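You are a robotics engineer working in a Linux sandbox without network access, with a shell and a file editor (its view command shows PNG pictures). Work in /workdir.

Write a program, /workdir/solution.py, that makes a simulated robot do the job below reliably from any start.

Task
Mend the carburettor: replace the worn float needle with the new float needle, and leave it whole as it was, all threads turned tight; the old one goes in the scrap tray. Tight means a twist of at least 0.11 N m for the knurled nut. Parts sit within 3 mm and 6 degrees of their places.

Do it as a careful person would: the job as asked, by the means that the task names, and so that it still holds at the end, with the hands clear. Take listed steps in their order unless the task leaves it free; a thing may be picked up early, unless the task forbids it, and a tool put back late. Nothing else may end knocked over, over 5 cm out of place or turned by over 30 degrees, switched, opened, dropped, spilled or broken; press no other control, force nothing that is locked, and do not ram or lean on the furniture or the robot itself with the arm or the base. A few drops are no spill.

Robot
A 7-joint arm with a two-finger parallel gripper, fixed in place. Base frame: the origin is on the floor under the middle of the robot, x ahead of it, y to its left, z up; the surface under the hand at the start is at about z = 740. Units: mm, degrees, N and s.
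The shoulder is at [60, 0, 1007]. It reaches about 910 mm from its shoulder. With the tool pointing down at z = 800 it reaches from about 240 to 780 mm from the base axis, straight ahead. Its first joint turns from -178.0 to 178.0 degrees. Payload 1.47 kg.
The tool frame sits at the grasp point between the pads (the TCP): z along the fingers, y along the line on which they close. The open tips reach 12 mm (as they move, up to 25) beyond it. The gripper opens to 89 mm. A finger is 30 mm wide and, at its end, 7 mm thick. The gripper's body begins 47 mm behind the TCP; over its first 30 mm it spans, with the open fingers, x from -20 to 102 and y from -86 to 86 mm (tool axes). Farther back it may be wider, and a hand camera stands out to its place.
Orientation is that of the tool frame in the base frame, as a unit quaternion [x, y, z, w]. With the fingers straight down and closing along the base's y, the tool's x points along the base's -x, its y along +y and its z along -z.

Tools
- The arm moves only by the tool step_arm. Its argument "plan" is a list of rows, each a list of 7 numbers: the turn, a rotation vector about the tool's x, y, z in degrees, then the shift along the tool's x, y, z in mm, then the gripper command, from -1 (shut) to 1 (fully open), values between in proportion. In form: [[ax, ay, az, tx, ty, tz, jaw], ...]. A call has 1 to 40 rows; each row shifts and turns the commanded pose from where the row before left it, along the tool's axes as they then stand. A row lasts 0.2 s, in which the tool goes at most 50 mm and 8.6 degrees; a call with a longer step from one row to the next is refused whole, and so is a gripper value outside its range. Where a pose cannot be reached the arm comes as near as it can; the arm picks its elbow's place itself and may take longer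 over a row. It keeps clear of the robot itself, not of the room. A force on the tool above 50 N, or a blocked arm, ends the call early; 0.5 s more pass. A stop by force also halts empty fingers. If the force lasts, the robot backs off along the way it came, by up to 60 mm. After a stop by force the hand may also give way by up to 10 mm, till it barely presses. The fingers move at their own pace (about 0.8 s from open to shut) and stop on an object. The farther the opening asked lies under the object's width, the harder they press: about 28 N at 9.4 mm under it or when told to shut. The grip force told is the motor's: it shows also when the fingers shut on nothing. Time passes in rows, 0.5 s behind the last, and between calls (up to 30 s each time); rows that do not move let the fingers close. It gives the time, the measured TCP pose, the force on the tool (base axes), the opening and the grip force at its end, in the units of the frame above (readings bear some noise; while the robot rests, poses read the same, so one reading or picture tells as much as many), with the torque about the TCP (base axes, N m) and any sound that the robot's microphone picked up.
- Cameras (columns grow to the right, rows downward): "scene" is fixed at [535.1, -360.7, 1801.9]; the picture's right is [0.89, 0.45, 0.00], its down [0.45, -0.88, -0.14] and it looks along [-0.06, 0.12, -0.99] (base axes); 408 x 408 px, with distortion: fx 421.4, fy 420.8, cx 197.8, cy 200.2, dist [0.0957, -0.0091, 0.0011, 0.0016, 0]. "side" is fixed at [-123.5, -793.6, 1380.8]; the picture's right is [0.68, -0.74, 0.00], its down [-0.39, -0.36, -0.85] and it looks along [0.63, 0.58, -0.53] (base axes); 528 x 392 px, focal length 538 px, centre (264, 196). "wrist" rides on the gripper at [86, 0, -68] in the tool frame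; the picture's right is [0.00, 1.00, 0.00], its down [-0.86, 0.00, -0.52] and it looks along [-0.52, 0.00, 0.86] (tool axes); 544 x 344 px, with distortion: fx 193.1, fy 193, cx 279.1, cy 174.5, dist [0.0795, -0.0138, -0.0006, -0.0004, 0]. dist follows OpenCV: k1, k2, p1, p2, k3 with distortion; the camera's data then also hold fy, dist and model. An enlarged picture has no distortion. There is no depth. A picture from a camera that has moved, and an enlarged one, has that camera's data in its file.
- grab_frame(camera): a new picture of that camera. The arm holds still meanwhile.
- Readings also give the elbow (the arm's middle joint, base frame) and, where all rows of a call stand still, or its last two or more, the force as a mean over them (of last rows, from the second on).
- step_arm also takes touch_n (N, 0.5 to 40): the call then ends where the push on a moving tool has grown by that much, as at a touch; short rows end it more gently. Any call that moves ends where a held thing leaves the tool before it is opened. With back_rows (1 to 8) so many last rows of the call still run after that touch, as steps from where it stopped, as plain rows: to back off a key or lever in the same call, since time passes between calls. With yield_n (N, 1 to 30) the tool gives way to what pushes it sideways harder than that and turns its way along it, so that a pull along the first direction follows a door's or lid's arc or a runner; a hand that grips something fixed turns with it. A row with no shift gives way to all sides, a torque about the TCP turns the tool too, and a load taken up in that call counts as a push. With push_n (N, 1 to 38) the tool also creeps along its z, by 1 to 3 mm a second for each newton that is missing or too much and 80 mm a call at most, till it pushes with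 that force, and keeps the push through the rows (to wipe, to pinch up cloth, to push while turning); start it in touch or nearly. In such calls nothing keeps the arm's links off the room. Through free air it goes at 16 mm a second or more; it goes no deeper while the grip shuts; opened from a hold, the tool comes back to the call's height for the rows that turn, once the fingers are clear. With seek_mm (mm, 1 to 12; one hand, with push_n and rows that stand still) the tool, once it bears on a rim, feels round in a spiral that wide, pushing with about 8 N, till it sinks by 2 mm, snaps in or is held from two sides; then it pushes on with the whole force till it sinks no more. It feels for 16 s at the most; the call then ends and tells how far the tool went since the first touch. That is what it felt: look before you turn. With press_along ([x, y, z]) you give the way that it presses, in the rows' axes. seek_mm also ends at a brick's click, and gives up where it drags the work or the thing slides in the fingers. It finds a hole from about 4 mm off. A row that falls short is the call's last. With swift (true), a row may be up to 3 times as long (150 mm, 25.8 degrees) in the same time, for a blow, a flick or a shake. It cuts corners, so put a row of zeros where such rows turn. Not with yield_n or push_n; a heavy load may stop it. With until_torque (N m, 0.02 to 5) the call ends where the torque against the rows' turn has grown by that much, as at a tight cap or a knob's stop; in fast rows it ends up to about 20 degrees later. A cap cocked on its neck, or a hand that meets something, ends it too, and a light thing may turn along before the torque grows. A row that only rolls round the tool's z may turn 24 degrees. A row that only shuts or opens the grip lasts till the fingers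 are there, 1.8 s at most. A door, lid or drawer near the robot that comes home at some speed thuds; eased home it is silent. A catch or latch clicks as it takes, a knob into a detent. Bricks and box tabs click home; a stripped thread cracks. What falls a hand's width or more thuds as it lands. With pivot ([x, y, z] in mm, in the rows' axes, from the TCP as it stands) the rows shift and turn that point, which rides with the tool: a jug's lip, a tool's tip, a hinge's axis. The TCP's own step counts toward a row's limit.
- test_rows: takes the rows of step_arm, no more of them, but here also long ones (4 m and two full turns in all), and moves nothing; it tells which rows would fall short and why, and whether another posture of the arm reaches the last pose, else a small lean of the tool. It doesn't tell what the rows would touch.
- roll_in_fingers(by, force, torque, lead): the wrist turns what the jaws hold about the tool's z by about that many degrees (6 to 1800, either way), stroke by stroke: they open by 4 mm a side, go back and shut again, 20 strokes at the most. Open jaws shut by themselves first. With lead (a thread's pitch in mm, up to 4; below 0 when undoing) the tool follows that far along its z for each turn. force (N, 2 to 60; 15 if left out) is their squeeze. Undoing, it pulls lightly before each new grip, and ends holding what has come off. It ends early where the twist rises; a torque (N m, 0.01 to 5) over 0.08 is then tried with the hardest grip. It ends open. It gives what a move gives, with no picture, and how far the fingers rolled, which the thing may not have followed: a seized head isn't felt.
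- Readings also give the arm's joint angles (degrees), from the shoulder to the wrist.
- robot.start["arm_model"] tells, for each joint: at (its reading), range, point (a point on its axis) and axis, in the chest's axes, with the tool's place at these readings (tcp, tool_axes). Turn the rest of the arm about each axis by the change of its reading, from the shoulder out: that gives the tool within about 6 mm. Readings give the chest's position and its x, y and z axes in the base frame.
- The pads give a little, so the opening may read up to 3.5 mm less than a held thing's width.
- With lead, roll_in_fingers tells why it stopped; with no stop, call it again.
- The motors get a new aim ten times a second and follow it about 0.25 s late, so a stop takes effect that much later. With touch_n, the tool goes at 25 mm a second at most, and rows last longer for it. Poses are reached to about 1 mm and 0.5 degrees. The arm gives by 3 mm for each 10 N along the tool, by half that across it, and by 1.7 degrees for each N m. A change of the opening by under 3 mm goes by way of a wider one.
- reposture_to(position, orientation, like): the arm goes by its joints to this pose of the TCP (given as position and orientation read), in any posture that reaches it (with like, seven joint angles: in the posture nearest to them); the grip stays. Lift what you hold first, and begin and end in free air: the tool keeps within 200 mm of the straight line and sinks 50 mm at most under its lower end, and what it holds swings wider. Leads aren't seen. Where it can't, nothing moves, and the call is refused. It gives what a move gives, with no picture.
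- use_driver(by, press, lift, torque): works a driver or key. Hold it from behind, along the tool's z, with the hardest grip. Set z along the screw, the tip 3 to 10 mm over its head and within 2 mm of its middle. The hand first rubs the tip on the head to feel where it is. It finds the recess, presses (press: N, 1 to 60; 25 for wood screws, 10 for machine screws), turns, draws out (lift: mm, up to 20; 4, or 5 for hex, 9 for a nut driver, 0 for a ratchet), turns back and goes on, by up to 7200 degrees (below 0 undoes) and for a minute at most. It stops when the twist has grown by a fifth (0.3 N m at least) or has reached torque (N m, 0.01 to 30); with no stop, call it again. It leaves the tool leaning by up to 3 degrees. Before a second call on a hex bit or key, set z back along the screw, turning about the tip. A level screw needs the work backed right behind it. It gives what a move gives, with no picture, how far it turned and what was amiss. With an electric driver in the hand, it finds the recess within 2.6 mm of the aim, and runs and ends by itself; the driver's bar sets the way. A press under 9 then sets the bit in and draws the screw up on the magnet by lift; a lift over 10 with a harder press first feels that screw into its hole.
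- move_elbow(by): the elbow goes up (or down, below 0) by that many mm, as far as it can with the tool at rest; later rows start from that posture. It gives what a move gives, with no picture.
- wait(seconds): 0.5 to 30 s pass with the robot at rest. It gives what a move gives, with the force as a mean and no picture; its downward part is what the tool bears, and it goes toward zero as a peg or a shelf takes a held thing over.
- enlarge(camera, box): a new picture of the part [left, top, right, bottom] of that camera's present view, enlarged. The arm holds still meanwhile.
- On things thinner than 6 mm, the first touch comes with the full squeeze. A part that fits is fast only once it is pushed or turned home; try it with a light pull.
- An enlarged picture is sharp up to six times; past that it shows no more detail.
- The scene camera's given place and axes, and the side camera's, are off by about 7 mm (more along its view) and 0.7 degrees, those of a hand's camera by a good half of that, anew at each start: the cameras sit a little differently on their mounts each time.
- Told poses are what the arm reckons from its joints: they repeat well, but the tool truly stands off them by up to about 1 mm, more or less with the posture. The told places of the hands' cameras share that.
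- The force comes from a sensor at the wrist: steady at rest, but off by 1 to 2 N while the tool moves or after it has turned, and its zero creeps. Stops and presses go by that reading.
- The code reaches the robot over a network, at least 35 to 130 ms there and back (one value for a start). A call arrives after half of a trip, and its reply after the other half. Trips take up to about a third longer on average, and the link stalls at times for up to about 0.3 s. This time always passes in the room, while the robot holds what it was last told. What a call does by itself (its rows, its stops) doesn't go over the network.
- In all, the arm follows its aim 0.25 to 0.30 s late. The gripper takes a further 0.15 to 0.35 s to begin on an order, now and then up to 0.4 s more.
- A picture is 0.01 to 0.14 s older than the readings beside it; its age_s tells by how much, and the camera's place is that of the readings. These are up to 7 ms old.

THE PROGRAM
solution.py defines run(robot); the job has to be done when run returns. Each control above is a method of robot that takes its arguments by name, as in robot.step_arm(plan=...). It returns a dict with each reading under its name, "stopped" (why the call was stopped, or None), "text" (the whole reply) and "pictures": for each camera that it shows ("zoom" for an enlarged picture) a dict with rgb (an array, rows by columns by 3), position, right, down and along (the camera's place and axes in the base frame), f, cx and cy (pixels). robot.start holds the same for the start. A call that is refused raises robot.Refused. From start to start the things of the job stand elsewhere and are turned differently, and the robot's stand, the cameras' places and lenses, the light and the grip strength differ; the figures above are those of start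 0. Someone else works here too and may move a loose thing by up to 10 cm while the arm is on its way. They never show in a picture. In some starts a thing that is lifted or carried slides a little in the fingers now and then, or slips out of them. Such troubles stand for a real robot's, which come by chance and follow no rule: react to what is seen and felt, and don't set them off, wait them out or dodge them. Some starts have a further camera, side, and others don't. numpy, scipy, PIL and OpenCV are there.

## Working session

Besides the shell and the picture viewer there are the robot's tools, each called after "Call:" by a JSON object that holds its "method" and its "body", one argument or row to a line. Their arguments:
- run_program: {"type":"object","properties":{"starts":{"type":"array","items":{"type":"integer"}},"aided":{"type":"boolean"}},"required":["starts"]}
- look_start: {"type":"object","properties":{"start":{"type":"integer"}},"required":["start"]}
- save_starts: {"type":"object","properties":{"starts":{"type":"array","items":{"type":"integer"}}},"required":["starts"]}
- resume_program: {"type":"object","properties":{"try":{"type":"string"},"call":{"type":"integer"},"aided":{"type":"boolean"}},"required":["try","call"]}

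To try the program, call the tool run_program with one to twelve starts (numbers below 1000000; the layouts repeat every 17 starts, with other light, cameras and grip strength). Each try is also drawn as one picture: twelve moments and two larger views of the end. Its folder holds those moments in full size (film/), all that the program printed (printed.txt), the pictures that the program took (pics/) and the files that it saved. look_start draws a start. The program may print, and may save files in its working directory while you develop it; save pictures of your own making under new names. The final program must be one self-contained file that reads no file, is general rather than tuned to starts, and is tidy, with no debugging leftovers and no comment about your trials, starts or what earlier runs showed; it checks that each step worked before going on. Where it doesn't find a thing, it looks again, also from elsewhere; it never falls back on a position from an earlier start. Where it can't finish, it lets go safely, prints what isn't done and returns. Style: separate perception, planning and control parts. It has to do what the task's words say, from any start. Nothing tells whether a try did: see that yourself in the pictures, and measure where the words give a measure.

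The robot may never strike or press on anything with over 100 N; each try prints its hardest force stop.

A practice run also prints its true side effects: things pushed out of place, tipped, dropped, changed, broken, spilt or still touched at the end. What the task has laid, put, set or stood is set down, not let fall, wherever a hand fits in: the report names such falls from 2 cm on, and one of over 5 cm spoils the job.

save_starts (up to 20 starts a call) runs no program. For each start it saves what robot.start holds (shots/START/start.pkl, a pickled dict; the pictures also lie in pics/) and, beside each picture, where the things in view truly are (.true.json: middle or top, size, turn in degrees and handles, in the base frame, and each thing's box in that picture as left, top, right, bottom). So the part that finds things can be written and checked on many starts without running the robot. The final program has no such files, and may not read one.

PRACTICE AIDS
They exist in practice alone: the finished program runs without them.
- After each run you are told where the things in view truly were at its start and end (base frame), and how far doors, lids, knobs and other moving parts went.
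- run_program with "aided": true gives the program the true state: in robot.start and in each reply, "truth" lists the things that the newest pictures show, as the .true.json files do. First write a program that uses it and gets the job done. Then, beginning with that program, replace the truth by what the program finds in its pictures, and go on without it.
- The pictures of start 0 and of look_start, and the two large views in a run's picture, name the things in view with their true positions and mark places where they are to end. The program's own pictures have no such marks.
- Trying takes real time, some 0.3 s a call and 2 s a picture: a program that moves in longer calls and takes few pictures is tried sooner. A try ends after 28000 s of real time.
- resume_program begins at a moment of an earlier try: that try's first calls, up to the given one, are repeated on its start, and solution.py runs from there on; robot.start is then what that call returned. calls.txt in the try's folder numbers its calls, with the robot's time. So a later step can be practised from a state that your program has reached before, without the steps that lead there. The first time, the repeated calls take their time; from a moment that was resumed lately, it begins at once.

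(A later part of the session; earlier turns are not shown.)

```bash
cd /workdir && cat src/50_control.py src/52_scout.py
```

```text
# ======================================================================================================
# Control
# ======================================================================================================

class Arm:
    """Moves the tool through poses of the base frame and keeps the last readings."""

    def __init__(self, robot):
        self.robot = robot
        self.jaw = 1.0
        self.read(robot.start)
        self.aim = self.pose

    def read(self, reply):
        self.reply = reply
        self.pose = rigid(Rotation.from_quat(reply["orientation"]).as_matrix(), reply["position"])
        self.opening = reply["opening"]
        self.joints = np.array(reply["joint angles"])
        self.grip_force = reply["gripper_force"]

    @property
    def yaw(self):
        return hand_angles(self.pose)[0]

    def follow(self, poses, stride=40.0, swing=8.0, **stops):
        """Goes through the poses; tells why it stopped on the way, or None."""
        path = [self.aim]
        for pose in poses:
            last = path[-1]
            count = int(np.ceil(max(distance(last, pose) / stride, angle_between(last, pose) / swing, 1)))
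            path += [between(last, pose, done / count) for done in range(1, count + 1)]
        steps = [inverse(one) @ other for one, other in zip(path, path[1:])]
        rows = [[*Rotation.from_matrix(step[:3, :3]).as_rotvec(degrees=True).tolist(), *step[:3, 3].tolist(), self.jaw]
                for step in steps]
        for first in range(0, len(rows), 40):
            self.read(self.robot.step_arm(plan=rows[first:first + 40], **stops))
            if self.reply["stopped"]:
                self.aim = self.pose
                return self.reply["stopped"]
        self.aim = path[-1]
        return None

    def go(self, *poses, **options):
        """Goes through the poses, where nothing is expected to be in the way."""
        reason = self.follow(poses, **options)
        if reason:
            raise Mishap(f"the arm stopped: {reason}")

    def settle(self):
        """In free air: keeps the reckoned aim from drifting away from the readings."""
        astray = distance(self.aim, self.pose) > 2 or angle_between(self.aim, self.pose) > 1.5
        self.aim = between(self.aim, self.pose, 1.0 if astray else 0.1)

    def feel(self, goal, force=3.0, stride=1.5):
        """Creeps to the goal; tells whether it touched something before it got there."""
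        start = self.aim
        reason = self.follow([goal], stride, touch_n=force)
        if reason and "as much as was asked" not in reason:
            raise Mishap(f"the arm stopped: {reason}")
        if reason:
            line = place_of(goal) - place_of(start)
            self.aim = between(start, goal, (place_of(self.pose) - place_of(start)) @ line / (line @ line + 1e-9))
        return bool(reason)

    def set_opening(self, opening):
        self.jaw = float(np.clip(2 * opening / FULL_OPENING - 1, -1, 1))
        self.read(self.robot.step_arm(plan=[[0, 0, 0, 0, 0, 0, self.jaw]]))

    def reposture(self, pose, joints):
        self.read(self.robot.reposture_to(position=pose[:3, 3].tolist(), like=joints.tolist(),
                                          orientation=Rotation.from_matrix(pose[:3, :3]).as_quat().tolist()))
        self.aim = self.pose

    def raise_elbow(self):
        """The elbow drifts to the side on the way; this brings it back over the line from shoulder to wrist."""
        for _ in range(2):
            if 30 < abs(self.joints[2]) < 90:
                self.read(self.robot.move_elbow(by=200))


class Pilot:
    """Takes the hand from place to place, clear of the things in the room."""

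    def __init__(self, arm, room):
        self.arm, self.room = arm, room

    def travel(self, goals, load=None):
        """Goes to the first of the goals to which there is a clear way."""
        for goal in islice(goals, 6):
            corners = route(self.room, self.arm.aim, goal, self.arm.opening, load)
            if corners:
                legs = [glide(self.room.kinematics, start, end, 30.0, 7.5)[1:] + [end, end]
                        for start, end in zip(corners, corners[1:])
                        if distance(start, end) + angle_between(start, end) > 0.1]
                self.arm.go(*chain(*legs), goal)
                self.arm.raise_elbow()
                self.arm.settle()
                return goal
        raise Mishap("there is no clear way for the hand")


class Scout:
    """Moves the hand camera about to find things, and notes them in the room."""

    def __init__(self, arm, eyes, room, pilot):
        self.arm, self.eyes, self.room, self.pilot = arm, eyes, room, pilot

    # ---- The first survey ----

    def survey(self):
        """Finds the bench and everything that stands on it."""
        for guess in self.carburettor_guesses():
            for hand in islice(overlooks(self.room, self.eyes.mount, place_of(guess), yaw_of(guess) + 90), 1):
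                self.swing_to(hand)
                if self.note_furniture():
                    self.eyes.calibrate()
                    self.note_furniture()
                    self.note_loose_furniture()
                    self.room.put(NEW_NEEDLE, self.spot(NEW_NEEDLE, 1)[0].pose, 8)
                    self.feel_floor()
                    self.measure_carburettor()
                    return
        raise Trouble("the carburettor is nowhere to be seen")

    def carburettor_guesses(self):
        """Its likeliest places in the first pictures, then places all round the robot."""
        matches = []
        for camera, picture in self.eyes.first.items():
            plan = Plan([self.eyes.view_of(camera, picture)], SHOULDER, 750, 5)
            matches += plan.search(CARB.shape, all_round())
        yield from (match.pose for match in sorted(matches, key=lambda match: -match.score))
        for azimuth in (0, 50, -50, 100, -100, 145, -145):
            yield upright((*SHOULDER[:2], BENCH), azimuth) @ upright((470, 0, 0), -90)

    def swing_to(self, hand):
        """Goes to a high pose by a way that passes over anything on the bench."""
        height = BENCH + 380
        self.arm.go(at_height(self.arm.aim, max(height, self.arm.aim[2, 3])))
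        high = at_height(hand, max(height, hand[2, 3]))
        self.arm.reposture(high, self.room.kinematics.posture(hand))
        self.arm.go(hand)

    def note_furniture(self):
        """Notes what the camera sees from high up; tells whether the carburettor is among it."""
        room, view = self.room, self.eyes.picture()
        plan = Plan([view], place_of(view.pose), 600, 4)
        carb = plan.search(CARB.shape, all_round(step=10))[0]
        if carb.score < 0.3:
            return False
        room.bench, room.half_width = plan.bench()
        room.bench = room.bench @ shift(x=carry(inverse(room.bench), place_of(carb.pose))[0])
        room.put(WALL, room.bench @ shift(y=room.half_width), 10)
        leaflet = plan.footprint(LEAFLET.corners, all_round(step=3, span=180), room.on_bench(plan.points(BENCH), 60))
        if leaflet.score > 0.2:
            room.put(LEAFLET, leaflet.pose, 6)
        self.note_carburettor(self.sharpen(CARB, carb.pose), 3)
        return True

    def note_loose_furniture(self):
        """Notes the tray and the block, which somebody may have moved; gives those that it sees."""
        room, view = self.room, self.eyes.picture()
        plan = Plan([view], place_of(view.pose), 500, 4)
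        matches = {thing: plan.search(thing.shape, attitudes_of(thing, UPRIGHT), room.floor,
                                      allowed=room.on_bench(plan.points(room.floor), 20))[0] for thing in (TRAY, BLOCK)}
        seen = [thing for thing, match in matches.items() if match.score > 0.35]
        for thing in seen:
            room.put(thing, self.sharpen(thing, matches[thing].pose), 3)
        return seen

    def sharpen(self, thing, pose):
        view = self.eyes.close_up(carry(pose, thing.middle), thing.radius + 20)
        return fit_outline([(view, thing.shape)], pose, (9, 9, 0, 0, 0, 10)).pose

    def note_carburettor(self, pose, margin):
        self.room.put(CARB, pose, margin)
        for part in (WORN_NEEDLE, FLOAT, CHAMBER, NUT):
            self.room.put(part, self.room.home(part), margin)

    def feel_floor(self):
        """Touches the bench, to know its height in the arm's own reckoning."""
        self.arm.set_opening(20)
        reach = tip_reach(20)
        places = (hand_pose(carry(place, (0, 0, reach + 6)), yaw_of(self.room.bench) + 90)
                  for place in free_places(self.room, NUT, UPRIGHT)[::12])
        hand = self.pilot.travel(hand for hand in places if self.room.allows(hand, 20, caution=2.5))
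        if not self.arm.feel(shift(z=-10) @ hand, 2.0, 1.0):
            raise Trouble("the bench is not where it was seen")
        self.room.floor = self.arm.pose[2, 3] - reach
        self.arm.go(shift(z=20) @ hand)

    def measure_carburettor(self):
        pose = at_height(self.room.poses[CARB], self.room.floor)
        top = carry(self.room.home(CHAMBER), box((-35, 35), (-29, 29), [35]))
        views = [self.look(top, 70, yaw_of(pose) + yaw, [CARB, CHAMBER, NUT]) for yaw in (0, 90, 180)]
        fit = fit_outline([(view, CARB.shape) for view in views], pose, (5, 5, 0.5, 0, 0, 4))
        if fit.support < 0.35:
            raise Trouble("the carburettor does not look as it should")
        self.note_carburettor(fit.pose, 1)

    # ---- Finding a loose part ----

    def look(self, points, radius, yaw, ignore):
        """A close picture of the points, from the free side that is nearest to a yaw."""
        self.pilot.travel(vantages(self.room, self.eyes.mount, points, 165, yaw, self.arm.opening, ignore))
        return self.eyes.close_up(points.mean(0), radius)

    def look_twice(self, thing, middle, radius):
        """Close pictures of a part's place from two sides."""
        points = middle + 0.3 * thing.radius * box((-1, 1), (-1, 1), [0])
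        ignore = [other for other, solids in self.room.obstacles.items()
                  if other is thing or any(solid.heights(points).max(0).min() < 2 for solid in solids)]
        views = [self.look(points, radius, self.arm.yaw, ignore)]
        inward = np.copysign(90, self.arm.joints[6])
        return views + [self.look(points, radius, self.arm.yaw + inward, ignore)]

    def overlook(self, point):
        carb = self.room.poses[CARB]
        self.pilot.travel(overlooks(self.room, self.eyes.mount, point, yaw_of(carb) + 90))

    def spot(self, thing, count):
        """The likeliest places of a part, as the camera sees them from high up."""
        room, eye = self.room, place_of(self.arm.pose @ self.eyes.mount)
        below = at_height(shift(*eye) @ turn("z", self.arm.yaw), room.floor)
        tiles = [self.eyes.close_up(point, 125) for point in carry(below, box((-105, 105), (-170, 170), [0]))]
        plan = Plan(tiles, eye, 340, max(1.1, thing.radius / 12))
        points = plan.points(room.floor + 6)
        allowed = room.on_bench(points, 8) & room.in_sight(eye, points, [thing])
        attitudes = [attitude for rest in thing.rests for attitude in attitudes_of(thing, rest, 30)]
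        return plan.search(thing.shape, attitudes, room.floor, count, 2 * thing.radius, allowed)

    def inspect(self, thing, pose, radius=22.0):
        """Looks closely round a place; gives the part's pose if it is there, else None."""
        room, middle = self.room, carry(pose, thing.middle)
        floor, ground = room.ground(thing, pose)
        views = self.look_twice(thing, middle + (0, 0, 3), thing.radius + radius)
        if ground == "grey":
            fit = confirm(views, thing, pose)
            if fit.support > 0.37:
                return fit.pose
        fit = recognise(views, thing, middle, floor, ground, lambda points: room.distances(points, [thing]) > -1, radius)
        return fit.pose if fit.support > 0.47 else None

    def places_to_inspect(self, thing):
        """Where the part was last, then its likeliest places all over the bench, then the tops of other things."""
        room = self.room
        points = list(carry(room.poses[CARB], [(0, -20, 0), (150, -60, 0), (-200, 0, 0), (-40, 110, 0), (60, -130, 0)]))
        if thing in room.poses:
            points.insert(0, place_of(room.poses[thing]))
            yield room.poses[thing], 22
        for count, point in enumerate(points):
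            room.remove(thing)
            self.overlook(point)
            self.note_loose_furniture()
            yield from ((match.pose, 22) for match in self.spot(thing, 3) if match.score > 0.3)
            if count == 1:
                yield from ((at_height(pose, height), 45) for pose, height, _ in room.ledges(thing))

    def locate(self, thing):
        """Where a part is now."""
        for guess, radius in self.places_to_inspect(thing):
            self.room.put(thing, guess, 8)
            pose = self.inspect(thing, guess, radius)
            if pose is not None:
                self.room.put(thing, pose)
                return pose
        raise Trouble(f"the {thing.name} is nowhere to be seen")

    def locate_tray(self):
        room = self.room
        points = [(0, -20, 0), (200, -40, 0), (-40, 110, 0), (-200, 0, 0)]
        for point in [place_of(room.poses.get(TRAY, room.poses[CARB])), *carry(room.poses[CARB], points)]:
            self.overlook(point)
            if TRAY in self.note_loose_furniture():
                return room.poses[TRAY]
        raise Trouble("the scrap tray is nowhere to be seen")
```

```bash
cd /workdir && cat src/54_handler.py src/60_job.py; cat tools/dev.sh; cat tools/hook*.py
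```

```text
class Handler:
    """Takes parts up and puts them down."""
    PECKS = ((0, 0), (1.3, 0), (-1.3, 0), (0, 1.3), (0, -1.3), (2.6, 0), (-2.6, 0))

    def __init__(self, arm, eyes, room, pilot):
        self.arm, self.eyes, self.room, self.pilot = arm, eyes, room, pilot
        self.thing, self.grip = None, None

    def landing(self, thing, pose):
        """The height at which the open finger tips land round a part."""
        if self.room.at_home(thing, pose):
            return self.room.poses[CARB][2, 3] + thing.posts
        return self.room.ground(thing, pose)[0]

    def headroom(self, thing, pose):
        """How far over this pose a part is carried."""
        return thing.draw if self.room.at_home(thing, pose) else APPROACH

    def holds(self, grip):
        return abs(self.arm.opening - grip.width + 1) < 3.5 and self.arm.grip_force > 8

    def squeeze(self, thing, grip):
        self.arm.set_opening(max(grip.width - 12, 0))
        if not self.holds(grip):
            raise Mishap(f"the fingers have not closed on the {thing.name}")

    def reach_for(self, thing, pose, grip):
        """Brings the open fingers round the part; by touch where their tips have to land."""
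        arm, hand = self.arm, pose @ grip.frame
        arm.set_opening(grip.gap)
        self.pilot.travel([hand @ shift(z=-APPROACH)])
        if underside(hand, grip.gap) > self.landing(thing, pose) + 1.5:
            arm.feel(hand, stride=3.0)
        elif not arm.feel(shift(z=3) @ hand, stride=3.0):
            arm.feel(shift(z=-3) @ hand, 2.0, 0.8)
        if distance(arm.pose, hand) > 3.5:
            raise Mishap(f"the fingers met something on their way to the {thing.name}")

    def lift(self, thing, grip, height):
        self.thing, self.grip = thing, grip
        self.room.remove(thing)
        self.arm.go(shift(z=height) @ self.arm.aim, stride=10.0)

    def take(self, thing, pose, grip):
        self.reach_for(thing, pose, grip)
        self.squeeze(thing, grip)
        self.lift(thing, grip, self.headroom(thing, pose))

    def held_pose(self):
        return self.arm.pose @ inverse(self.grip.frame)

    def check_hold(self, goal):
        """Looks at the held part.  A big one that has slid is used as it now lies; the needle is taken afresh."""
        thing, grip = self.thing, self.grip
        if not self.holds(grip):
            raise Mishap(f"the {thing.name} has slipped")
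        if thing in (NEW_NEEDLE, WORN_NEEDLE) and not self.room.at_home(thing, goal):
            return
        view = self.eyes.close_up(carry(self.held_pose(), thing.middle), thing.radius + 12)
        if thing is NEW_NEEDLE:
            if tip_astray(view, self.held_pose()) > 1.6:
                raise Mishap("the new needle has slid in the fingers")
            return
        fit = pose_in_hand(view, thing, grip.frame)
        planned, seen = (inverse(frame) @ shift(*thing.middle) for frame in (grip.frame, fit.pose))
        if angle_between(planned, seen) < (7 if thing is NUT else 3):
            seen[:3, :3] = planned[:3, :3]
        slid = (np.abs(place_of(seen) - place_of(planned)) > (1.8, 1.8, 2.5)).any() or angle_between(planned, seen) > 1
        if fit.support > 0.3 and slid:
            self.grip = grip._replace(frame=shift(*thing.middle) @ inverse(seen))

    def hover(self, goal):
        """Carries the held part to over its goal."""
        over = shift(z=self.headroom(self.thing, goal)) @ goal
        self.pilot.travel([over @ self.grip.frame], carry(inverse(self.grip.frame), self.thing.corners))
        self.check_hold(goal)
        if distance(self.arm.aim, over @ self.grip.frame) > 1:
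            self.arm.go(over @ self.grip.frame, stride=10.0)

    def lower(self, goal):
        """Lowers the held part till it touches; tells how far short of the goal that was."""
        arm, hand = self.arm, goal @ self.grip.frame
        if not arm.feel(shift(z=4) @ hand, stride=3.0) and not arm.feel(shift(z=-10) @ hand, stride=1.0):
            raise Mishap(f"there is nothing under the {self.thing.name}")
        return arm.pose[2, 3] - hand[2, 3]

    def seat(self, goal):
        """Lowers the held part into its place on the carburettor, trying a little to each side if it catches."""
        for peck in self.PECKS:
            aside = shift(*self.arm.pose[:3, :2] @ peck) @ goal
            self.arm.go(at_height(aside @ self.grip.frame, self.arm.aim[2, 3]), stride=3.0)
            if self.lower(aside) < 2.3:
                return
            self.arm.go(shift(z=4) @ self.arm.aim, stride=3.0)
        raise Mishap(f"the {self.thing.name} does not go into its place")

    def put(self, goal):
        """Carries the held part to its goal, sets it down by touch and lets go."""
        arm, thing = self.arm, self.thing
        self.hover(goal)
        if self.room.at_home(thing, goal):
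            self.seat(goal)
            rise = self.landing(thing, goal) + 1.2 - underside(arm.aim, self.grip.gap)
            if rise > 0:
                arm.go(shift(z=rise) @ arm.aim)
        elif self.lower(goal) > 12:
            raise Mishap(f"something is in the way of the {thing.name}")
        self.room.put(thing, goal)
        self.release(self.grip.gap)

    def release(self, gap):
        self.thing = None
        self.arm.set_opening(gap)
        self.arm.go(self.arm.aim @ shift(z=-APPROACH), stride=10.0)

    def carry_out(self, thing, move):
        self.take(thing, move.source, move.grip)
        self.put(move.goal)

    def set_aside(self):
        """Sets the held part down on the open bench, resting much as it hangs."""
        room, thing, grip, pose = self.room, self.thing, self.grip, self.held_pose()
        for rest in sorted(thing.rests, key=lambda rest: -rest[2, :3] @ pose[2, :3]):
            for place in sorted(free_places(room, thing, rest), key=lambda place: angle_between(place, pose) // 45):
                hand = place @ grip.frame
                hand = shift(z=np.clip(room.floor - underside(hand, grip.width), 0, 8)) @ hand
                if is_level(room, hand, grip) and room.allows(hand, grip.gap, caution=2.5):
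                    return self.put(place)
        raise Trouble(f"there is no room to set the {thing.name} down")

    def recover(self):
        """After a mishap: ends with empty, open fingers clear of the work."""
        arm, thing = self.arm, self.thing
        if thing and self.holds(self.grip):
            arm.go(at_height(arm.aim, arm.aim[2, 3] + 45), stride=10.0)
            return self.set_aside()
        if thing:
            self.room.put(thing, at_height(shift(*place_of(arm.pose)), self.room.floor), 8)
        self.release(max(arm.opening + 10, 20) if arm.grip_force > 8 else arm.opening)


class Wrench:
    """Turns the nut on its stud, stroke by stroke."""
    PITCH = 1.0
    THREAD = 6.0        # how far over its seat the nut meets the stud's thread
    SNUG, TIGHT = 0.09, 0.125       # N m

    def __init__(self, arm, room, handler):
        self.arm, self.room, self.handler = arm, room, handler
        self.grip = NUT.grips[0]
        self.seat = place_of(room.home(NUT) @ self.grip.frame)
        self.low, self.high = turning_range(room, room.home(NUT) @ self.grip.frame, self.grip.gap, [NUT])
        self.lead = self.PITCH * (self.high - self.low) / 360

    def hand(self, yaw, rise):
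        return hand_pose(self.seat + (0, 0, rise), yaw)

    def nut(self, yaw, rise):
        return self.hand(yaw, rise) @ inverse(self.grip.frame)

    def roll(self, start, end, rise, swing=18.5, **stops):
        poses = [self.hand(yaw, rise) for yaw in np.linspace(start, end, 3)]
        return self.arm.follow(poses, swing=swing, **stops)

    def regrip(self, yaw, rise):
        """Lets go, turns to the yaw and grips again."""
        middle = (self.low + self.high) / 2
        self.arm.set_opening(self.grip.gap)
        if self.roll(middle + wrap(self.arm.yaw - middle), yaw, rise):
            raise Mishap("the hand met something as it turned back")
        self.handler.squeeze(NUT, self.grip)

    def holds_fast(self):
        """Pulls lightly on the nut."""
        return self.arm.feel(shift(z=4) @ self.arm.aim, 4.0, 1.0)

    def undo(self):
        """Unscrews the nut and ends holding it over the stud."""
        self.handler.reach_for(NUT, self.nut(self.low, 0), self.grip)
        self.handler.squeeze(NUT, self.grip)
        for rise in np.arange(0, 2 * self.THREAD, self.lead):
            if self.roll(self.low, self.high, rise):
                raise Mishap("the hand met something as it undid the nut")
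            if not self.holds_fast():
                return self.handler.lift(NUT, self.grip, NUT.draw - rise)
            self.regrip(self.low, rise + self.lead)
        raise Trouble("the nut does not come off")

    def start_thread(self):
        """Sets the held nut on the stud and turns it till the thread holds it."""
        handler, goal = self.handler, self.nut(self.high, self.THREAD)
        handler.hover(goal)
        handler.seat(goal)
        on_stud = self.arm.aim @ inverse(handler.grip.frame)
        self.arm.go(*(shift(z=-0.8) @ on_stud @ turn("z", yaw) @ handler.grip.frame
                      for yaw in np.linspace(0, self.low - self.high, 13)), swing=18.5)
        if not self.holds_fast():
            raise Mishap("the nut has not taken the thread")
        handler.thing = None
        self.room.put(NUT, self.room.home(NUT))

    def do_up(self):
        """Screws the nut down till it stops and then as hard as the fingers can; tells the twist by a slow turn."""
        rise = self.arm.pose[2, 3] - self.seat[2]
        for _ in range(int(2 * self.THREAD / self.lead)):
            self.regrip(self.high, rise)
            rise = max(rise - self.lead, 0.0)
            if self.roll(self.high, self.low, rise + self.lead / 2, until_torque=self.SNUG):
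                self.regrip(self.high, rise)
                self.roll(self.high, self.high - 30, rise, 3.0)
                self.regrip(self.high, rise)
                if self.roll(self.high, self.high - 30, rise, 3.0, until_torque=self.TIGHT):
                    return self.handler.release(self.grip.gap)
        raise Trouble("the nut does not come tight")


# ======================================================================================================
# The job
# ======================================================================================================

class Job:
    """The steps in their order; each goes on till a look shows that it is done."""
    TRIES = 12

    def __init__(self, robot):
        self.arm = Arm(robot)
        self.eyes = Eyes(robot, self.arm)
        self.room = Room(Kinematics(robot.start))
        self.pilot = Pilot(self.arm, self.room)
        self.scout = Scout(self.arm, self.eyes, self.room, self.pilot)
        self.handler = Handler(self.arm, self.eyes, self.room, self.pilot)

    def persist(self, attempt):
        """Repeats an attempt till it finds nothing left to do; clears up after each mishap."""
        upset = False
        for _ in range(self.TRIES):
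            try:
                if upset:
                    self.handler.recover()
                    upset = False
                if attempt():
                    return
            except Mishap as mishap:
                print(f"Trying again: {mishap}.")
                upset = True
        raise Trouble("too many tries went wrong")

    def move(self, thing, goals=(), fitting=False):
        pose = self.room.poses[thing]
        self.handler.carry_out(thing, next_move(self.room, thing, pose, self.arm.yaw, goals, fitting))

    def is_ready(self, thing):
        """Whether a part stands clear of the carburettor, so that it can be taken up and fitted in one move."""
        room, pose = self.room, self.room.poses[thing]
        return not is_over(CARB, room.poses[CARB], place_of(pose)) and bool(
            choose_move(room, thing, fitting_grips(thing, pose, self.arm.yaw), free_places(room, thing, UPRIGHT)))

    def stand_new_needle(self):
        """A lying needle is stood up by way of the chamber's top, the one place where the hand can lie level."""
        def attempt():
            self.scout.locate(NEW_NEEDLE)
            return self.is_ready(NEW_NEEDLE) or self.move(NEW_NEEDLE)

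        self.persist(attempt)

    def take_off(self, thing):
        def attempt():
            pose = self.scout.locate(thing)
            if not is_over(CARB, self.room.poses[CARB], place_of(pose)):
                return True
            if thing is NUT and self.room.at_home(NUT, pose):
                Wrench(self.arm, self.room, self.handler).undo()
                return self.handler.set_aside()
            return self.move(thing)

        self.persist(attempt)

    def scrap_worn_needle(self):
        def attempt():
            tray = self.scout.locate_tray()
            pose = self.scout.locate(WORN_NEEDLE)
            places = [tray @ shift(x, 0, TRAY.ledge[0]) @ attitude for rest in WORN_NEEDLE.rests[:2]
                      for x in (0, -15, 15) for attitude in all_round(rest, 30)]
            places = [place for place in places if is_upright(place) == is_upright(pose)]
            return is_over(TRAY, tray, carry(pose, WORN_NEEDLE.middle), 8) or self.move(WORN_NEEDLE, places)

        self.persist(attempt)

    def fit(self, thing):
        def attempt():
            pose = self.scout.locate(thing)
            if thing is NEW_NEEDLE and not is_upright(pose):
                self.fit(CHAMBER)
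                self.stand_new_needle()
                return self.take_off(CHAMBER)
            homes = [self.room.home(thing)] if thing is NEW_NEEDLE else thing.twins(self.room.home(thing))
            return self.room.is_fitted(thing) or self.move(thing, homes, True)

        self.persist(attempt)

    def screw_on_nut(self):
        def attempt():
            pose = self.scout.locate(NUT)
            wrench = Wrench(self.arm, self.room, self.handler)
            if self.room.at_home(NUT, pose):
                self.handler.reach_for(NUT, upright(place_of(pose), wrench.low), wrench.grip)
            else:
                move = next_move(self.room, NUT, pose, self.arm.yaw, [wrench.nut(wrench.high, wrench.THREAD)], True)
                if not self.room.at_home(NUT, move.goal):
                    return self.handler.carry_out(NUT, move)
                self.handler.take(NUT, move.source, move.grip)
                wrench.start_thread()
            wrench.do_up()
            return True

        self.persist(attempt)
        self.persist(lambda: self.scout.locate(NUT) is not None)
        if not self.room.is_fitted(NUT):
            raise Trouble("the nut has jammed short of its seat")

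    def steps(self):
        return [("find the work", self.scout.survey),
                ("stand the new needle ready", self.stand_new_needle),
                ("undo the nut", lambda: self.take_off(NUT)),
                ("lift the chamber off", lambda: self.take_off(CHAMBER)),
                ("take the float out", lambda: self.take_off(FLOAT)),
                ("put the worn needle in the scrap tray", self.scrap_worn_needle),
                ("put the new needle in", lambda: self.fit(NEW_NEEDLE)),
                ("put the float back", lambda: self.fit(FLOAT)),
                ("put the chamber back", lambda: self.fit(CHAMBER)),
                ("screw the nut tight", self.screw_on_nut)]

    def stand_clear(self):
        if self.handler.thing or self.arm.grip_force > 8:
            self.handler.recover()
        self.arm.go(at_height(self.arm.aim, max(self.arm.aim[2, 3], BENCH + 260)))


def run(robot):
    job = Job(robot)
    steps = job.steps()
    try:
        while steps:
            steps[0][1]()
            steps.pop(0)
    except (Trouble, robot.Refused) as trouble:
        print(f"Stopped: {trouble}. Not done: {'; '.join(name for name, _ in steps)}.")
    try:
        job.stand_clear()
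    except (Trouble, robot.Refused) as trouble:
        print(f"The hand is not clear of the work: {trouble}.")
#!/bin/bash
# solution.py = src + hooks (+ optional extra file)
cd /workdir; cat src/*.py tools/hook.py tools/hook2.py $1 > solution.py; python3 -m py_compile solution.py


# ---------------- dev hook
import pickle as _pk, time as _time, sys as _sys, traceback as _tb
np.set_printoptions(precision=1,suppress=True,linewidth=200)
TRUTH={}; TAG=[None]; _N=[0]; JOB=[None]; VERB=[1]
class _Spy:
    def __init__(s,r): s._r=r; s.start=r.start; s.Refused=r.Refused; s.n=0; s.jm=0; s._t(r.start); s.last=r.start; s.log=open('log.txt','w')
    def _t(s,r):
        for t in r.get('truth',[]): TRUTH[t['name']]=dict(t,at=s.n)
    def __getattr__(s,name):
        f=getattr(s._r,name)
        def call(**kw):
            r=f(**kw); s.n+=1; s._t(r)
            fr=_sys._getframe(1); st=[]
            while fr and len(st)<4: st.append(fr.f_code.co_name); fr=fr.f_back
            if 'position' in r:
                s.last=r; s.jm=np.maximum(s.jm,np.abs(r['joint angles'])[[2,6]]); R=Rotation.from_quat(r['orientation']).as_matrix()
                s.log.write('%d t%.0f %s %s n%d %s p%s a%s F%s T%s op%.1f g%.0f j%s %s\n'%(s.n,r['time_s'],name,'<'.join(st),len(kw.get('plan',[])),{k:v for k,v in kw.items() if k not in('plan','position','orientation','like')},np.array(r['position']),np.array(hand_angles(rigid(R))),np.array(r['wrist_force']),np.round(r['wrist_torque'],2).tolist(),r['opening'],r['gripper_force'],np.array(r['joint angles'])[[2,6]],(r.get('stopped') or '').replace('the force on the tool changed by as much as was asked; the commanded pose now lies on the row\'s line, as far along as the tool got','TOUCH'))); s.log.flush()
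            if r.get('stopped') and 'as was asked' not in str(r['stopped']) and 'torque' not in str(r['stopped']): say('%s STOPPED: %s'%(name,r['stopped']))
            if 'sound' in r.get('text','').lower() or r.get('sound'): say('SOUND',r.get('sound') or r['text'][-200:])
            return r
        return call
_SAID=[]
def say(*a):
    m='[%d t%.0f] '%(SPY[0].n,SPY[0].last.get('time_s',0))+' '.join(map(str,a)); open('said.txt','a').write(m+'\n')
    if any(k in m for k in('END','Traceback','File ','SOUND','STOPPED')): print(m[:700])
    SPY[0].log.write('   # '+' '.join(map(str,a))+'\n')
def _save(v,cam):
    d=dict(v.__dict__); d['truth']={k:t for k,t in TRUTH.items()}; d['cam']=cam; d['call']=SPY[0].n
    if JOB[0]: d['poses']={k.name:p for k,p in JOB[0].room.poses.items()}; d['floor']=JOB[0].room.floor
    fr=_sys._getframe(2); tag=fr.f_code.co_name
    while tag in('look','look_twice','<listcomp>','<genexpr>'): fr=fr.f_back; tag=fr.f_code.co_name
    th=fr.f_locals.get('thing'); tag+='_'+th.name.replace(' ','') if th else ''
    name='d%03d_%s'%(_N[0],TAG[0] or tag); _N[0]+=1
    _pk.dump(d,open(name+'.pkl','wb')); v.name=name
    return v
SPY=[None]
_p,_c=Eyes.picture,Eyes.close_up
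Eyes.picture=lambda s,camera='wrist':_save(_p(s,camera),camera)
Eyes.close_up=lambda s,point,radius,camera='wrist':_save(_c(s,point,radius,camera),camera)
def spy(robot):
    SPY[0]=_Spy(robot); return SPY[0]
def true_pose(name):
    t=TRUTH[name]; return upright((*t['centre'][:2],t['foot_top_z'][0]),t['yaw'])
_TN={'nut':'knurled nut','chamber':'float chamber','float':'float','new needle':'new float needle','worn needle':'worn float needle','scrap tray':'scrap tray','needle block':'needle block','leaflet':'carburettor leaflet'}
def rel(p):
    r=JOB[0].room; C=r.poses.get(CARB,np.eye(4)); q=inverse(C)@p
    return '%s y%.0f up%.2f'%(q[:3,3],yaw_of(q),q[2,2])
def terr(thing,pose):
    t=TRUTH.get(_TN.get(thing.name))
    if not t or pose is None or t['at']<SPY[0].n-1 or 'centre' not in t: return ''
    return 'err %s'%(carry(pose,thing.middle)-t['centre'])
def _wrap(owner,name,post):
    f=getattr(owner,name) if not isinstance(owner,dict) else owner[name]
    def g(*a,**k):
        t0=_time.process_time()
        try: r=f(*a,**k)
        except Trouble as e:
            if not getattr(e,'said',0): say('RAISE in',name,repr(e)); e.said=1
            raise
        m=post(r,*a,**k)
        if m: say(name,m)
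        return r
    if isinstance(owner,dict): owner[name]=g
    else: setattr(owner,name,g)
_G=globals(); _last=[None]
def _fo(r,*a,**k): _last[0]=r
_wrap(_G,'fit_outline',_fo)
_wrap(Eyes,'calibrate',lambda r,s:'%.2f %s'%(_last[0].support,place_of(s.mount)))
_wrap(Scout,'feel_floor',lambda r,s:'%.2f'%s.room.floor)
_wrap(Scout,'measure_carburettor',lambda r,s:'%.2f %s z%.1f'%(_last[0].support,terr(CHAMBER,s.room.poses[CHAMBER]),s.room.poses[CARB][2,3]))
_wrap(Scout,'spot',lambda r,s,t,c:t.name+' '+' | '.join('%.2f %s'%(m.score,rel(m.pose)) for m in r))
_wrap(_G,'recognise',lambda r,v,t,*a,**k:'%s %.2f %s %s %s'%(t.name,r.support,rel(r.pose) if r.pose is not None else '',terr(t,r.pose),v[0].name[:4]))
_wrap(_G,'confirm',lambda r,v,t,*a,**k:'%s %.2f %s %s %s'%(t.name,r.support,rel(r.pose),terr(t,r.pose),v[0].name[:4]))
def _ha(p): q=inverse(JOB[0].room.poses[CARB])@p; return 'yaw %.0f tilt %.0f'%hand_angles(q)
_wrap(Handler,'take',lambda r,s,t,src,g:'%s %s op %.1f'%(t.name,_ha(src@g.frame),s.arm.opening))
def _hp(r,v,t,frame):
    q=inverse(r.pose); e=carry(q,t.middle)-carry(inverse(frame),t.middle)
    return '%s %.2f shift %s rot %.1f %s %s'%(t.name,r.support,e,Rotation.from_matrix((q@frame)[:3,:3]).as_rotvec(degrees=True)[1],terr(t,v.hand@q),v.name[:4])
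_wrap(_G,'pose_in_hand',_hp)
_wrap(Handler,'lower',lambda r,s,goal:'%s %s %s short %.1f'%(s.thing.name,rel(goal),_ha(goal@s.grip.frame),r))
_wrap(_G,'tip_astray',lambda r,v,p:'%.2f %s %s'%(r,terr(NEW_NEEDLE,p),v.name[:4]))
_wrap(Handler,'recover',lambda r,s:'done')
_wrap(Scout,'note_loose_furniture',lambda r,s:' '.join('%s %s'%(t.name,rel(s.room.poses[t])[:-7]) for t in r))
for _n in ('undo','do_up','start_thread'): _wrap(Wrench,_n,lambda r,s:'done range %.0f'%(s.high-s.low))
_wrap(Pilot,'travel',lambda *a:None)
_run=run
def run(robot):
    robot=spy(robot); _i=Job.__init__
    def init(s,r): _i(s,r); JOB[0]=s
    Job.__init__=init
    t0=_time.process_time()
    try: _run(robot)
    except Exception: say(_tb.format_exc()[-900:])
    say('END cpu %.0f j3max %.0f j7max %.0f'%(_time.process_time()-t0,*SPY[0].jm))
_st=Arm.settle
def _settle(s):
    e=inverse(s.aim)@s.pose; SPY[0].log.write('   # aim error %s %s\n'%(place_of(s.pose)-place_of(s.aim),Rotation.from_matrix(e[:3,:3]).as_rotvec(degrees=True))); _st(s)
Arm.settle=_settle
```

```bash
cd /workdir && for s in 0 1 2; do echo "=== $s"; cut -c1-170 runs/022_start$s/said.txt; done
```

```text
=== 0
[11 t19] calibrate 0.73 [ 86.5  -1.7 -58.8]
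[16 t19] note_loose_furniture scrap tray [23.1 94.   0. ] y179 needle block [-169.9   50.2    0. ] y180
[20 t19] spot new needle 0.86 [-237.9   93.8    0. ] y90 up1.00
[24 t38] feel_floor 740.21
[30 t51] measure_carburettor 0.57 err [-0.2 -0.3  0.8] z740.3
[34 t60] recognise new needle 0.61 [-240.3   94.7    0. ] y87 up1.00 err [ 0.1 -0.3  0.3] d017
[38 t68] confirm nut 0.66 [ -0.1   0.2 106.4] y0 up1.00 err [ 0.1 -0.2 -0.4] d019
[100 t189] undo done range 180
[102 t192] pose_in_hand nut 0.70 shift [-1.6  0.   0.9] rot -3.7 err [-0.8 -0.5 -0.2] d021
[104 t197] lower nut [  30.  -120.    -0.1] y150 up1.00 yaw 150 tilt 0 short -0.1
[110 t205] recognise nut 0.68 [  31.6 -121.2   -0.1] y94 up1.00 err [-0.5 -0.6  0.1] d022
[114 t213] confirm chamber 0.59 [-0.2  1.  72.7] y-0 up1.00 err [ 0.4 -0.3  1.4] d024
[119 t224] take chamber yaw 180 tilt 0 op 58.0
[121 t228] pose_in_hand chamber 0.54 shift [-0.3  0.   2.4] rot -0.7 err [-0.2 -1.  -1. ] d026
[123 t232] lower chamber [-165.   -75.    -0.1] y150 up1.00 yaw 150 tilt 0 short 2.1
[130 t242] recognise chamber 0.64 [-165.   -75.1   -0.1] y150 up1.00 err [ 0.1 -0.2  0.7] d027
[134 t250] confirm float 0.52 [-0.1 -0.4 71.8] y1 up1.00  d029
[139 t260] take float yaw 1 tilt 1 op 44.9
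[141 t263] pose_in_hand float 0.65 shift [ 0.  -0.   0.6] rot -1.2  d031
[143 t268] lower float [135.  -45.   -0.1] y-30 up1.00 yaw -30 tilt 0 short 0.6
[149 t276] recognise float 0.62 [135.9 -44.1   0. ] y-29 up1.00  d032
[153 t283] note_loose_furniture scrap tray [23.1 95.3 -0.1] y179 needle block [-169.9   50.    -0.1] y-180
[157 t291] confirm worn needle 0.79 [15.9  0.4 73.2] y0 up1.00 err [ 0.2 -0.3  1.4] d037
[163 t304] take worn needle yaw 0 tilt 0 op 6.9
[166 t312] lower worn needle [ 8.1 95.6  3.9] y-31 up1.00 yaw -31 tilt 0 short 0.5
[172 t321] note_loose_furniture scrap tray [22.8 95.7 -0.1] y179 needle block [-170.2   50.    -0.1] y-180
[176 t330] recognise worn needle 0.67 [ 7.6 96.1  4.1] y89 up1.00 err [-0.1 -0.1  0.3] d042
[180 t339] recognise new needle 0.60 [-240.3   94.5    0. ] y91 up1.00 err [-0.1 -0.2  0.3] d044
[185 t348] take new needle yaw 91 tilt 0 op 6.9
[188 t358] tip_astray 0.14 err [0.  0.  0.4] d046
[191 t364] lower new needle [16.1  0.  72. ] y0 up1.00 yaw 0 tilt 0 short -0.5
[198 t374] confirm new needle 0.67 [16.2 -0.1 72.5] y0 up1.00 err [-0.3 -0.5  0.7] d047
[202 t381] recognise float 0.63 [135.8 -44.    0. ] y-29 up1.00  d049
[206 t392] RAISE in take Mishap('the fingers have not closed on the float')
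[208 t394] recover done
[212 t400] recognise float 0.60 [192.7 -49.3  -0. ] y-30 up1.00  d051
[217 t413] take float yaw 150 tilt 0 op 44.9
[219 t417] pose_in_hand float 0.56 shift [-0.8  0.   1.4] rot -1.2  d053
[222 t424] lower float [ 0.  0. 72.] y0 up1.00 yaw -180 tilt 0 short 0.3
[228 t433] confirm float 0.50 [-0.2 -0.6 72.3] y0 up1.00  d054
[233 t442] recognise chamber 0.64 [-165.1  -75.3   -0. ] y150 up1.00 err [-0.  -0.1  0.7] d056
[238 t452] take chamber yaw -30 tilt 0 op 58.0
[240 t456] pose_in_hand chamber 0.47 shift [ 0.3 -0.  -0.1] rot 0.5 err [-0.  -0.3 -0.3] d058
[243 t463] lower chamber [ 0.  0. 72.] y0 up1.00 yaw 0 tilt 0 short -0.5
[249 t472] confirm chamber 0.58 [ 0.4  1.1 72.3] y0 up1.00 err [-0.4 -0.7  1.1] d059
[253 t479] recognise nut 0.70 [  31.7 -121.     0.1] y92 up1.00 err [-0.2 -0.7  0.4] d061
[258 t489] take nut yaw 2 tilt 0 op 21.6
[260 t496] pose_in_hand nut 0.67 shift [-0.6  0.   3.2] rot -4.0 err [-0.2 -1.7 -1.6] d063
[264 t502] lower nut [  0.   0. 113.] y161 up1.00 yaw 161 tilt 0 short -1.4
[266 t507] start_thread done range 180
[320 t617] do_up done range 180
[324 t623] confirm nut 0.65 [ -0.2   0.2 106.8] y0 up1.00 err [ 0.  -0.1  0. ] d064
[325 t625] END cpu 34 j3max 36 j7max 159
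=== 1
[11 t19] calibrate 0.72 [ 85.8  -2.  -65.8]
[16 t19] note_loose_furniture scrap tray [197.8 -28.    0. ] y180 needle block [-171.2   50.5    0. ] y-180
[20 t19] spot new needle 0.55 [ 19.  -76.9   0. ] y45 up1.00
[24 t38] feel_floor 741.51
[30 t51] measure_carburettor 0.55 err [-0.1  0.9  2. ] z741.5
[34 t59] recognise new needle 0.57 [ 32.4 -85.7   3.5] y153 up0.00 err [ 0.3 -0.2  1.9] d017
[39 t72] RAISE in take Mishap('the fingers have not closed on the new needle')
[41 t75] recover done
[45 t82] recognise new needle 0.00   d019
[49 t87] note_loose_furniture scrap tray [197.  -30.8   0. ] y180 needle block [-169.5   53.9    0. ] y179
[53 t87] spot new needle 0.39 [143.1  31.4   0. ] y45 up1.00 | 0.38 [375.6  27.2   0. ] y45 up1.00 | 0.38 [-62.4 -30.5   0. ] y45 up1.00
[57 t106] recognise new needle 0.19 [126.   69.5   0. ] y45 up1.00 err [245.2  63.1   7.5] d028
[61 t112] recognise new needle 0.00   d030
[65 t126] recognise new needle 0.23 [-34.4 -59.4   0. ] y45 up1.00 err [40.7 85.1  7.5] d032
[69 t131] note_loose_furniture scrap tray [196.1 -28.1   0. ] y180 needle block [-170.9   51.3    0. ] y-180
[73 t131] spot new needle 0.52 [  -7. -140.    0.] y45 up1.00 | 0.29 [-66.7  30.5   0. ] y45 up1.00 | 0.29 [138.7  36.4   0. ] y45 up1.00
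[77 t145] recognise new needle 0.60 [   5.8 -151.4    3.5] y154 up0.00 err [0.9 1.  1. ] d041
[83 t162] take new needle yaw 154 tilt 0 op 6.9
[87 t176] lower new needle [-24.    0.  105.1] y0 up1.00 yaw 0 tilt 90 short -0.3
[97 t192] confirm new needle 0.50 [-23.1  -0.4 104.2] y0 up1.00 err [0.3 0.8 0.6] d043
[104 t207] take new needle yaw 150 tilt 0 op 6.9
[109 t217] lower new needle [ -30. -105.    0.] y135 up1.00 yaw 135 tilt 0 short -1.3
[119 t230] recognise new needle 0.53 [ -29.8 -105.9   -0.1] y43 up1.00 err [0.  0.9 1.3] d045
[127 t242] confirm nut 0.66 [  0.1  -0.1 106.1] y0 up1.00 err [-0.1  0.7  0.5] d047
[191 t371] undo done range 180
[195 t376] pose_in_hand nut 0.71 shift [0.2 0.  0.8] rot -3.3 err [0.4 0.1 0.6] d049
[197 t381] lower nut [  30. -120.    0.] y165 up1.00 yaw 165 tilt 0 short 0.1
[207 t394] recognise nut 0.68 [  30.  -120.6   14.3] y-142 up-1.00 err [ 0.1 -0.7  1.8] d050
[214 t405] confirm chamber 0.56 [ 0.2 -0.2 71.5] y-0 up1.00 err [0.1 0.6 1.5] d052
[219 t416] take chamber yaw 180 tilt 0 op 58.0
[221 t419] pose_in_hand chamber 0.46 shift [-0.  -0.   0.1] rot -0.6 err [0.4 0.2 0.8] d054
[223 t424] lower chamber [-165.  -75.    0.] y135 up1.00 yaw 135 tilt 0 short -0.8
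[229 t433] recognise chamber 0.62 [-165.1  -75.4   -0. ] y135 up1.00 err [0.8 1.  1.9] d055
[233 t442] confirm float 0.49 [ 0.4 -0.5 71.2] y1 up1.00  d057
[238 t453] take float yaw -179 tilt -2 op 45.2
[240 t457] pose_in_hand float 0.61 shift [-0.4 -0.  -0.8] rot 2.7  d059
[242 t462] lower float [-30. 120.   0.] y45 up1.00 yaw -135 tilt 0 short 0.2
[248 t471] recognise float 0.59 [-30.7 118.8   0.2] y45 up1.00  d060
[252 t478] note_loose_furniture scrap tray [200.2 -28.6   0. ] y180 needle block [-170.9   50.2    0. ] y-180
[256 t488] confirm worn needle 0.79 [16.2  0.1 72.2] y0 up1.00 err [0.5 0.5 1.7] d065
[262 t501] take worn needle yaw 0 tilt 0 op 6.9
[265 t509] lower worn needle [200.2 -28.6   4. ] y-30 up1.00 yaw -30 tilt 0 short 0.9
[271 t518] note_loose_furniture scrap tray [200.5 -28.5   0. ] y180 needle block [-170.1   50.7    0. ] y-180
[275 t528] recognise worn needle 0.67 [199.8 -28.8  24.2] y-135 up-1.00 err [1.1 0.4 1.7] d070
[279 t536] recognise new needle 0.58 [ -29.8 -105.7   -0.1] y43 up1.00 err [0.2 1.  1.4] d072
[284 t546] take new needle yaw 103 tilt 0 op 6.9
[286 t551] tip_astray inf err [ 0.8 -0.1  1.8] d074
[290 t561] lower new needle [ -30. -105.    0.] y-45 up1.00 yaw 135 tilt 0 short -0.2
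[292 t564] recover done
[296 t570] recognise new needle 0.58 [ -31.1 -104.6   -0.1] y44 up1.00 err [0.1 0.7 1.4] d075
[301 t580] take new needle yaw 44 tilt 0 op 6.9
[303 t584] tip_astray 0.57 err [0.6 0.9 2.2] d077
[306 t590] lower new needle [16.1  0.  72. ] y0 up1.00 yaw 0 tilt 0 short 0.5
[313 t600] confirm new needle 0.66 [15.8 -0.2 72. ] y0 up1.00 err [-0.   0.6  1.5] d078
[317 t607] recognise float 0.59 [-30.8 119.2   0.2] y45 up1.00  d080
[322 t620] take float yaw 45 tilt 0 op 44.8
[324 t623] pose_in_hand float 0.58 shift [0.1 0.  0.4] rot 0.3  d082
[327 t630] lower float [ 0.  0. 72.] y0 up1.00 yaw 0 tilt 0 short -0.1
[333 t640] confirm float 0.50 [-0.  -0.2 72.2] y1 up1.00  d083
[337 t648] recognise chamber 0.62 [-165.3  -75.4   -0.1] y135 up1.00 err [0.7 1.1 1.9] d085
[342 t659] take chamber yaw 135 tilt 0 op 58.0
[344 t662] pose_in_hand chamber 0.46 shift [-0.8 -0.   0.7] rot 0.0 err [0.6 0.5 0.6] d087
[347 t670] lower chamber [ 0.  0. 72.] y180 up1.00 yaw -180 tilt 0 short 0.2
[353 t678] confirm chamber 0.54 [-0.1  0.4 72.3] y-180 up1.00 err [0.1 1.2 2.3] d088
[357 t686] recognise nut 0.68 [  28.9 -120.1   14.3] y-140 up-1.00 err [-0.4  0.4  1.8] d090
[358 t718] END cpu 767 j3max 71 j7max 151
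=== 2
[11 t18] calibrate 0.74 [ 87.7   2.8 -71.3]
[16 t18] note_loose_furniture scrap tray [195.9 -29.    0. ] y180 needle block [-170.4   50.2    0. ] y-180
[20 t18] spot new needle 0.64 [-218.3   -1.9    0. ] y90 up1.00
[24 t37] feel_floor 739.91
[30 t50] measure_carburettor 0.56 err [-0.   0.6 -0.1] z739.4
[34 t58] recognise new needle 0.66 [-231.3   13.5    3.7] y-74 up0.00 err [-0.6  0.2  0.1] d017
[39 t68] RAISE in take Mishap('the fingers have not closed on the new needle')
[41 t71] recover done
[45 t77] recognise new needle 0.00   d019
[50 t85] note_loose_furniture scrap tray [195.  -28.4   0.5] y179 needle block [-170.5   51.4    0.5] y180
[54 t85] spot new needle 0.55 [-158.6   22.1    4. ] y-60 up0.00 | 0.53 [-73.4 -28.5   0.5] y90 up1.00 | 0.53 [-73.3  32.    0.5] y90 up1.00
[58 t99] recognise new needle 0.39 [-157.8   21.3    3.9] y-59 up0.00 err [ 0.3  0.3 -0.7] d028
[62 t109] recognise new needle 0.22 [-46.6 -42.3   0.5] y89 up1.00 err [ -54.5 -105.9    5.9] d030
[66 t115] recognise new needle 0.00   d032
[70 t120] note_loose_furniture scrap tray [196.7 -29.1   0.5] y180 needle block [-170.6   50.7    0.5] y180
[74 t120] spot new needle 0.54 [-145.3    7.9    0.5] y90 up1.00 | 0.35 [ 336.1 -192.2    0.5] y90 up1.00 | 0.33 [ 196.4 -193.     0.5] y90 up1.00
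[78 t134] recognise new needle 0.46 [-157.6   21.1    3.9] y-59 up0.00 err [ 0.1  0.1 -0.7] d041
[86 t151] recognise new needle 0.28 [ 376.8 -196.7    0.5] y90 up1.00 err [-207.9 -529.6    5.9] d043
[91 t160] recognise new needle 0.27 [ 156.6 -193.8    0.5] y90 up1.00 err [-205.4 -309.4    5.9] d045
[95 t171] confirm new needle 0.34 [-1.  -0.2 72.6] y0 up1.00 err [ -12.2 -151.4   78. ] d047
[95 t171] recognise new needle 0.00   d047
[100 t180] confirm new needle 0.27 [  3.4   1.7 104.5] y0 up1.00 err [ -10.3 -155.8  109.9] d049
[100 t180] recognise new needle 0.00   d049
[104 t189] recognise new needle 0.00   d051
[112 t204] recognise new needle 0.37 [-154.3   27.2   20.5] y90 up1.00 err [14.8  2.  25.9] d053
[116 t211] note_loose_furniture scrap tray [198.8 -29.1   0.5] y180 needle block [-171.    51.2    0.5] y180
[120 t211] spot new needle 0.62 [-139.4    6.3    0.5] y90 up1.00 | 0.42 [ 49.7 -31.5   0.5] y90 up1.00 | 0.38 [49.8 29.   0.5] y90 up1.00
[126 t229] recognise new needle 0.46 [-157.6   21.     3.9] y-59 up0.00 err [ 0.1  0.1 -0.7] d062
[130 t239] recognise new needle 0.21 [67.9 -0.3  0.5] y91 up1.00 err [ -12.1 -220.3    5.9] d064
[134 t247] recognise new needle 0.35 [84.  64.8  0.5] y90 up1.00 err [  53.  -236.2    5.9] d066
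[139 t255] note_loose_furniture scrap tray [195.  -28.5   0.5] y179 needle block [-170.7   51.7    0.5] y180
[143 t255] spot new needle 0.60 [-158.6   22.8    4. ] y-60 up0.00 | 0.51 [-72.3 -27.8   0.5] y90 up1.00 | 0.48 [ 82.3 216.1   0.5] y90 up1.00
[147 t271] recognise new needle 0.43 [-157.4   21.1    3.9] y-60 up0.00 err [ 0.1  0.1 -0.7] d075
[151 t280] recognise new needle 0.22 [-47.7 -43.    0.5] y90 up1.00 err [ -55.1 -104.8    5.9] d077
[151 t280] RAISE in travel Mishap('there is no clear way for the hand')
[153 t283] recover done
[153 t283] RAISE in travel Mishap('there is no clear way for the hand')
[155 t285] recover done
[155 t285] RAISE in travel Mishap('there is no clear way for the hand')
[157 t287] recover done
[157 t287] RAISE in travel Mishap('there is no clear way for the hand')
[159 t290] recover done
[159 t290] RAISE in travel Mishap('there is no clear way for the hand')
[161 t292] recover done
[161 t292] RAISE in travel Mishap('there is no clear way for the hand')
[163 t294] recover done
[163 t294] RAISE in travel Mishap('there is no clear way for the hand')
[165 t296] recover done
[165 t296] RAISE in travel Mishap('there is no clear way for the hand')
[167 t299] recover done
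[167 t299] RAISE in travel Mishap('there is no clear way for the hand')
[169 t301] recover done
[169 t301] RAISE in travel Mishap('there is no clear way for the hand')
[171 t303] recover done
[171 t303] RAISE in travel Mishap('there is no clear way for the hand')
[172 t304] END cpu 55 j3max 73 j7max 164
```

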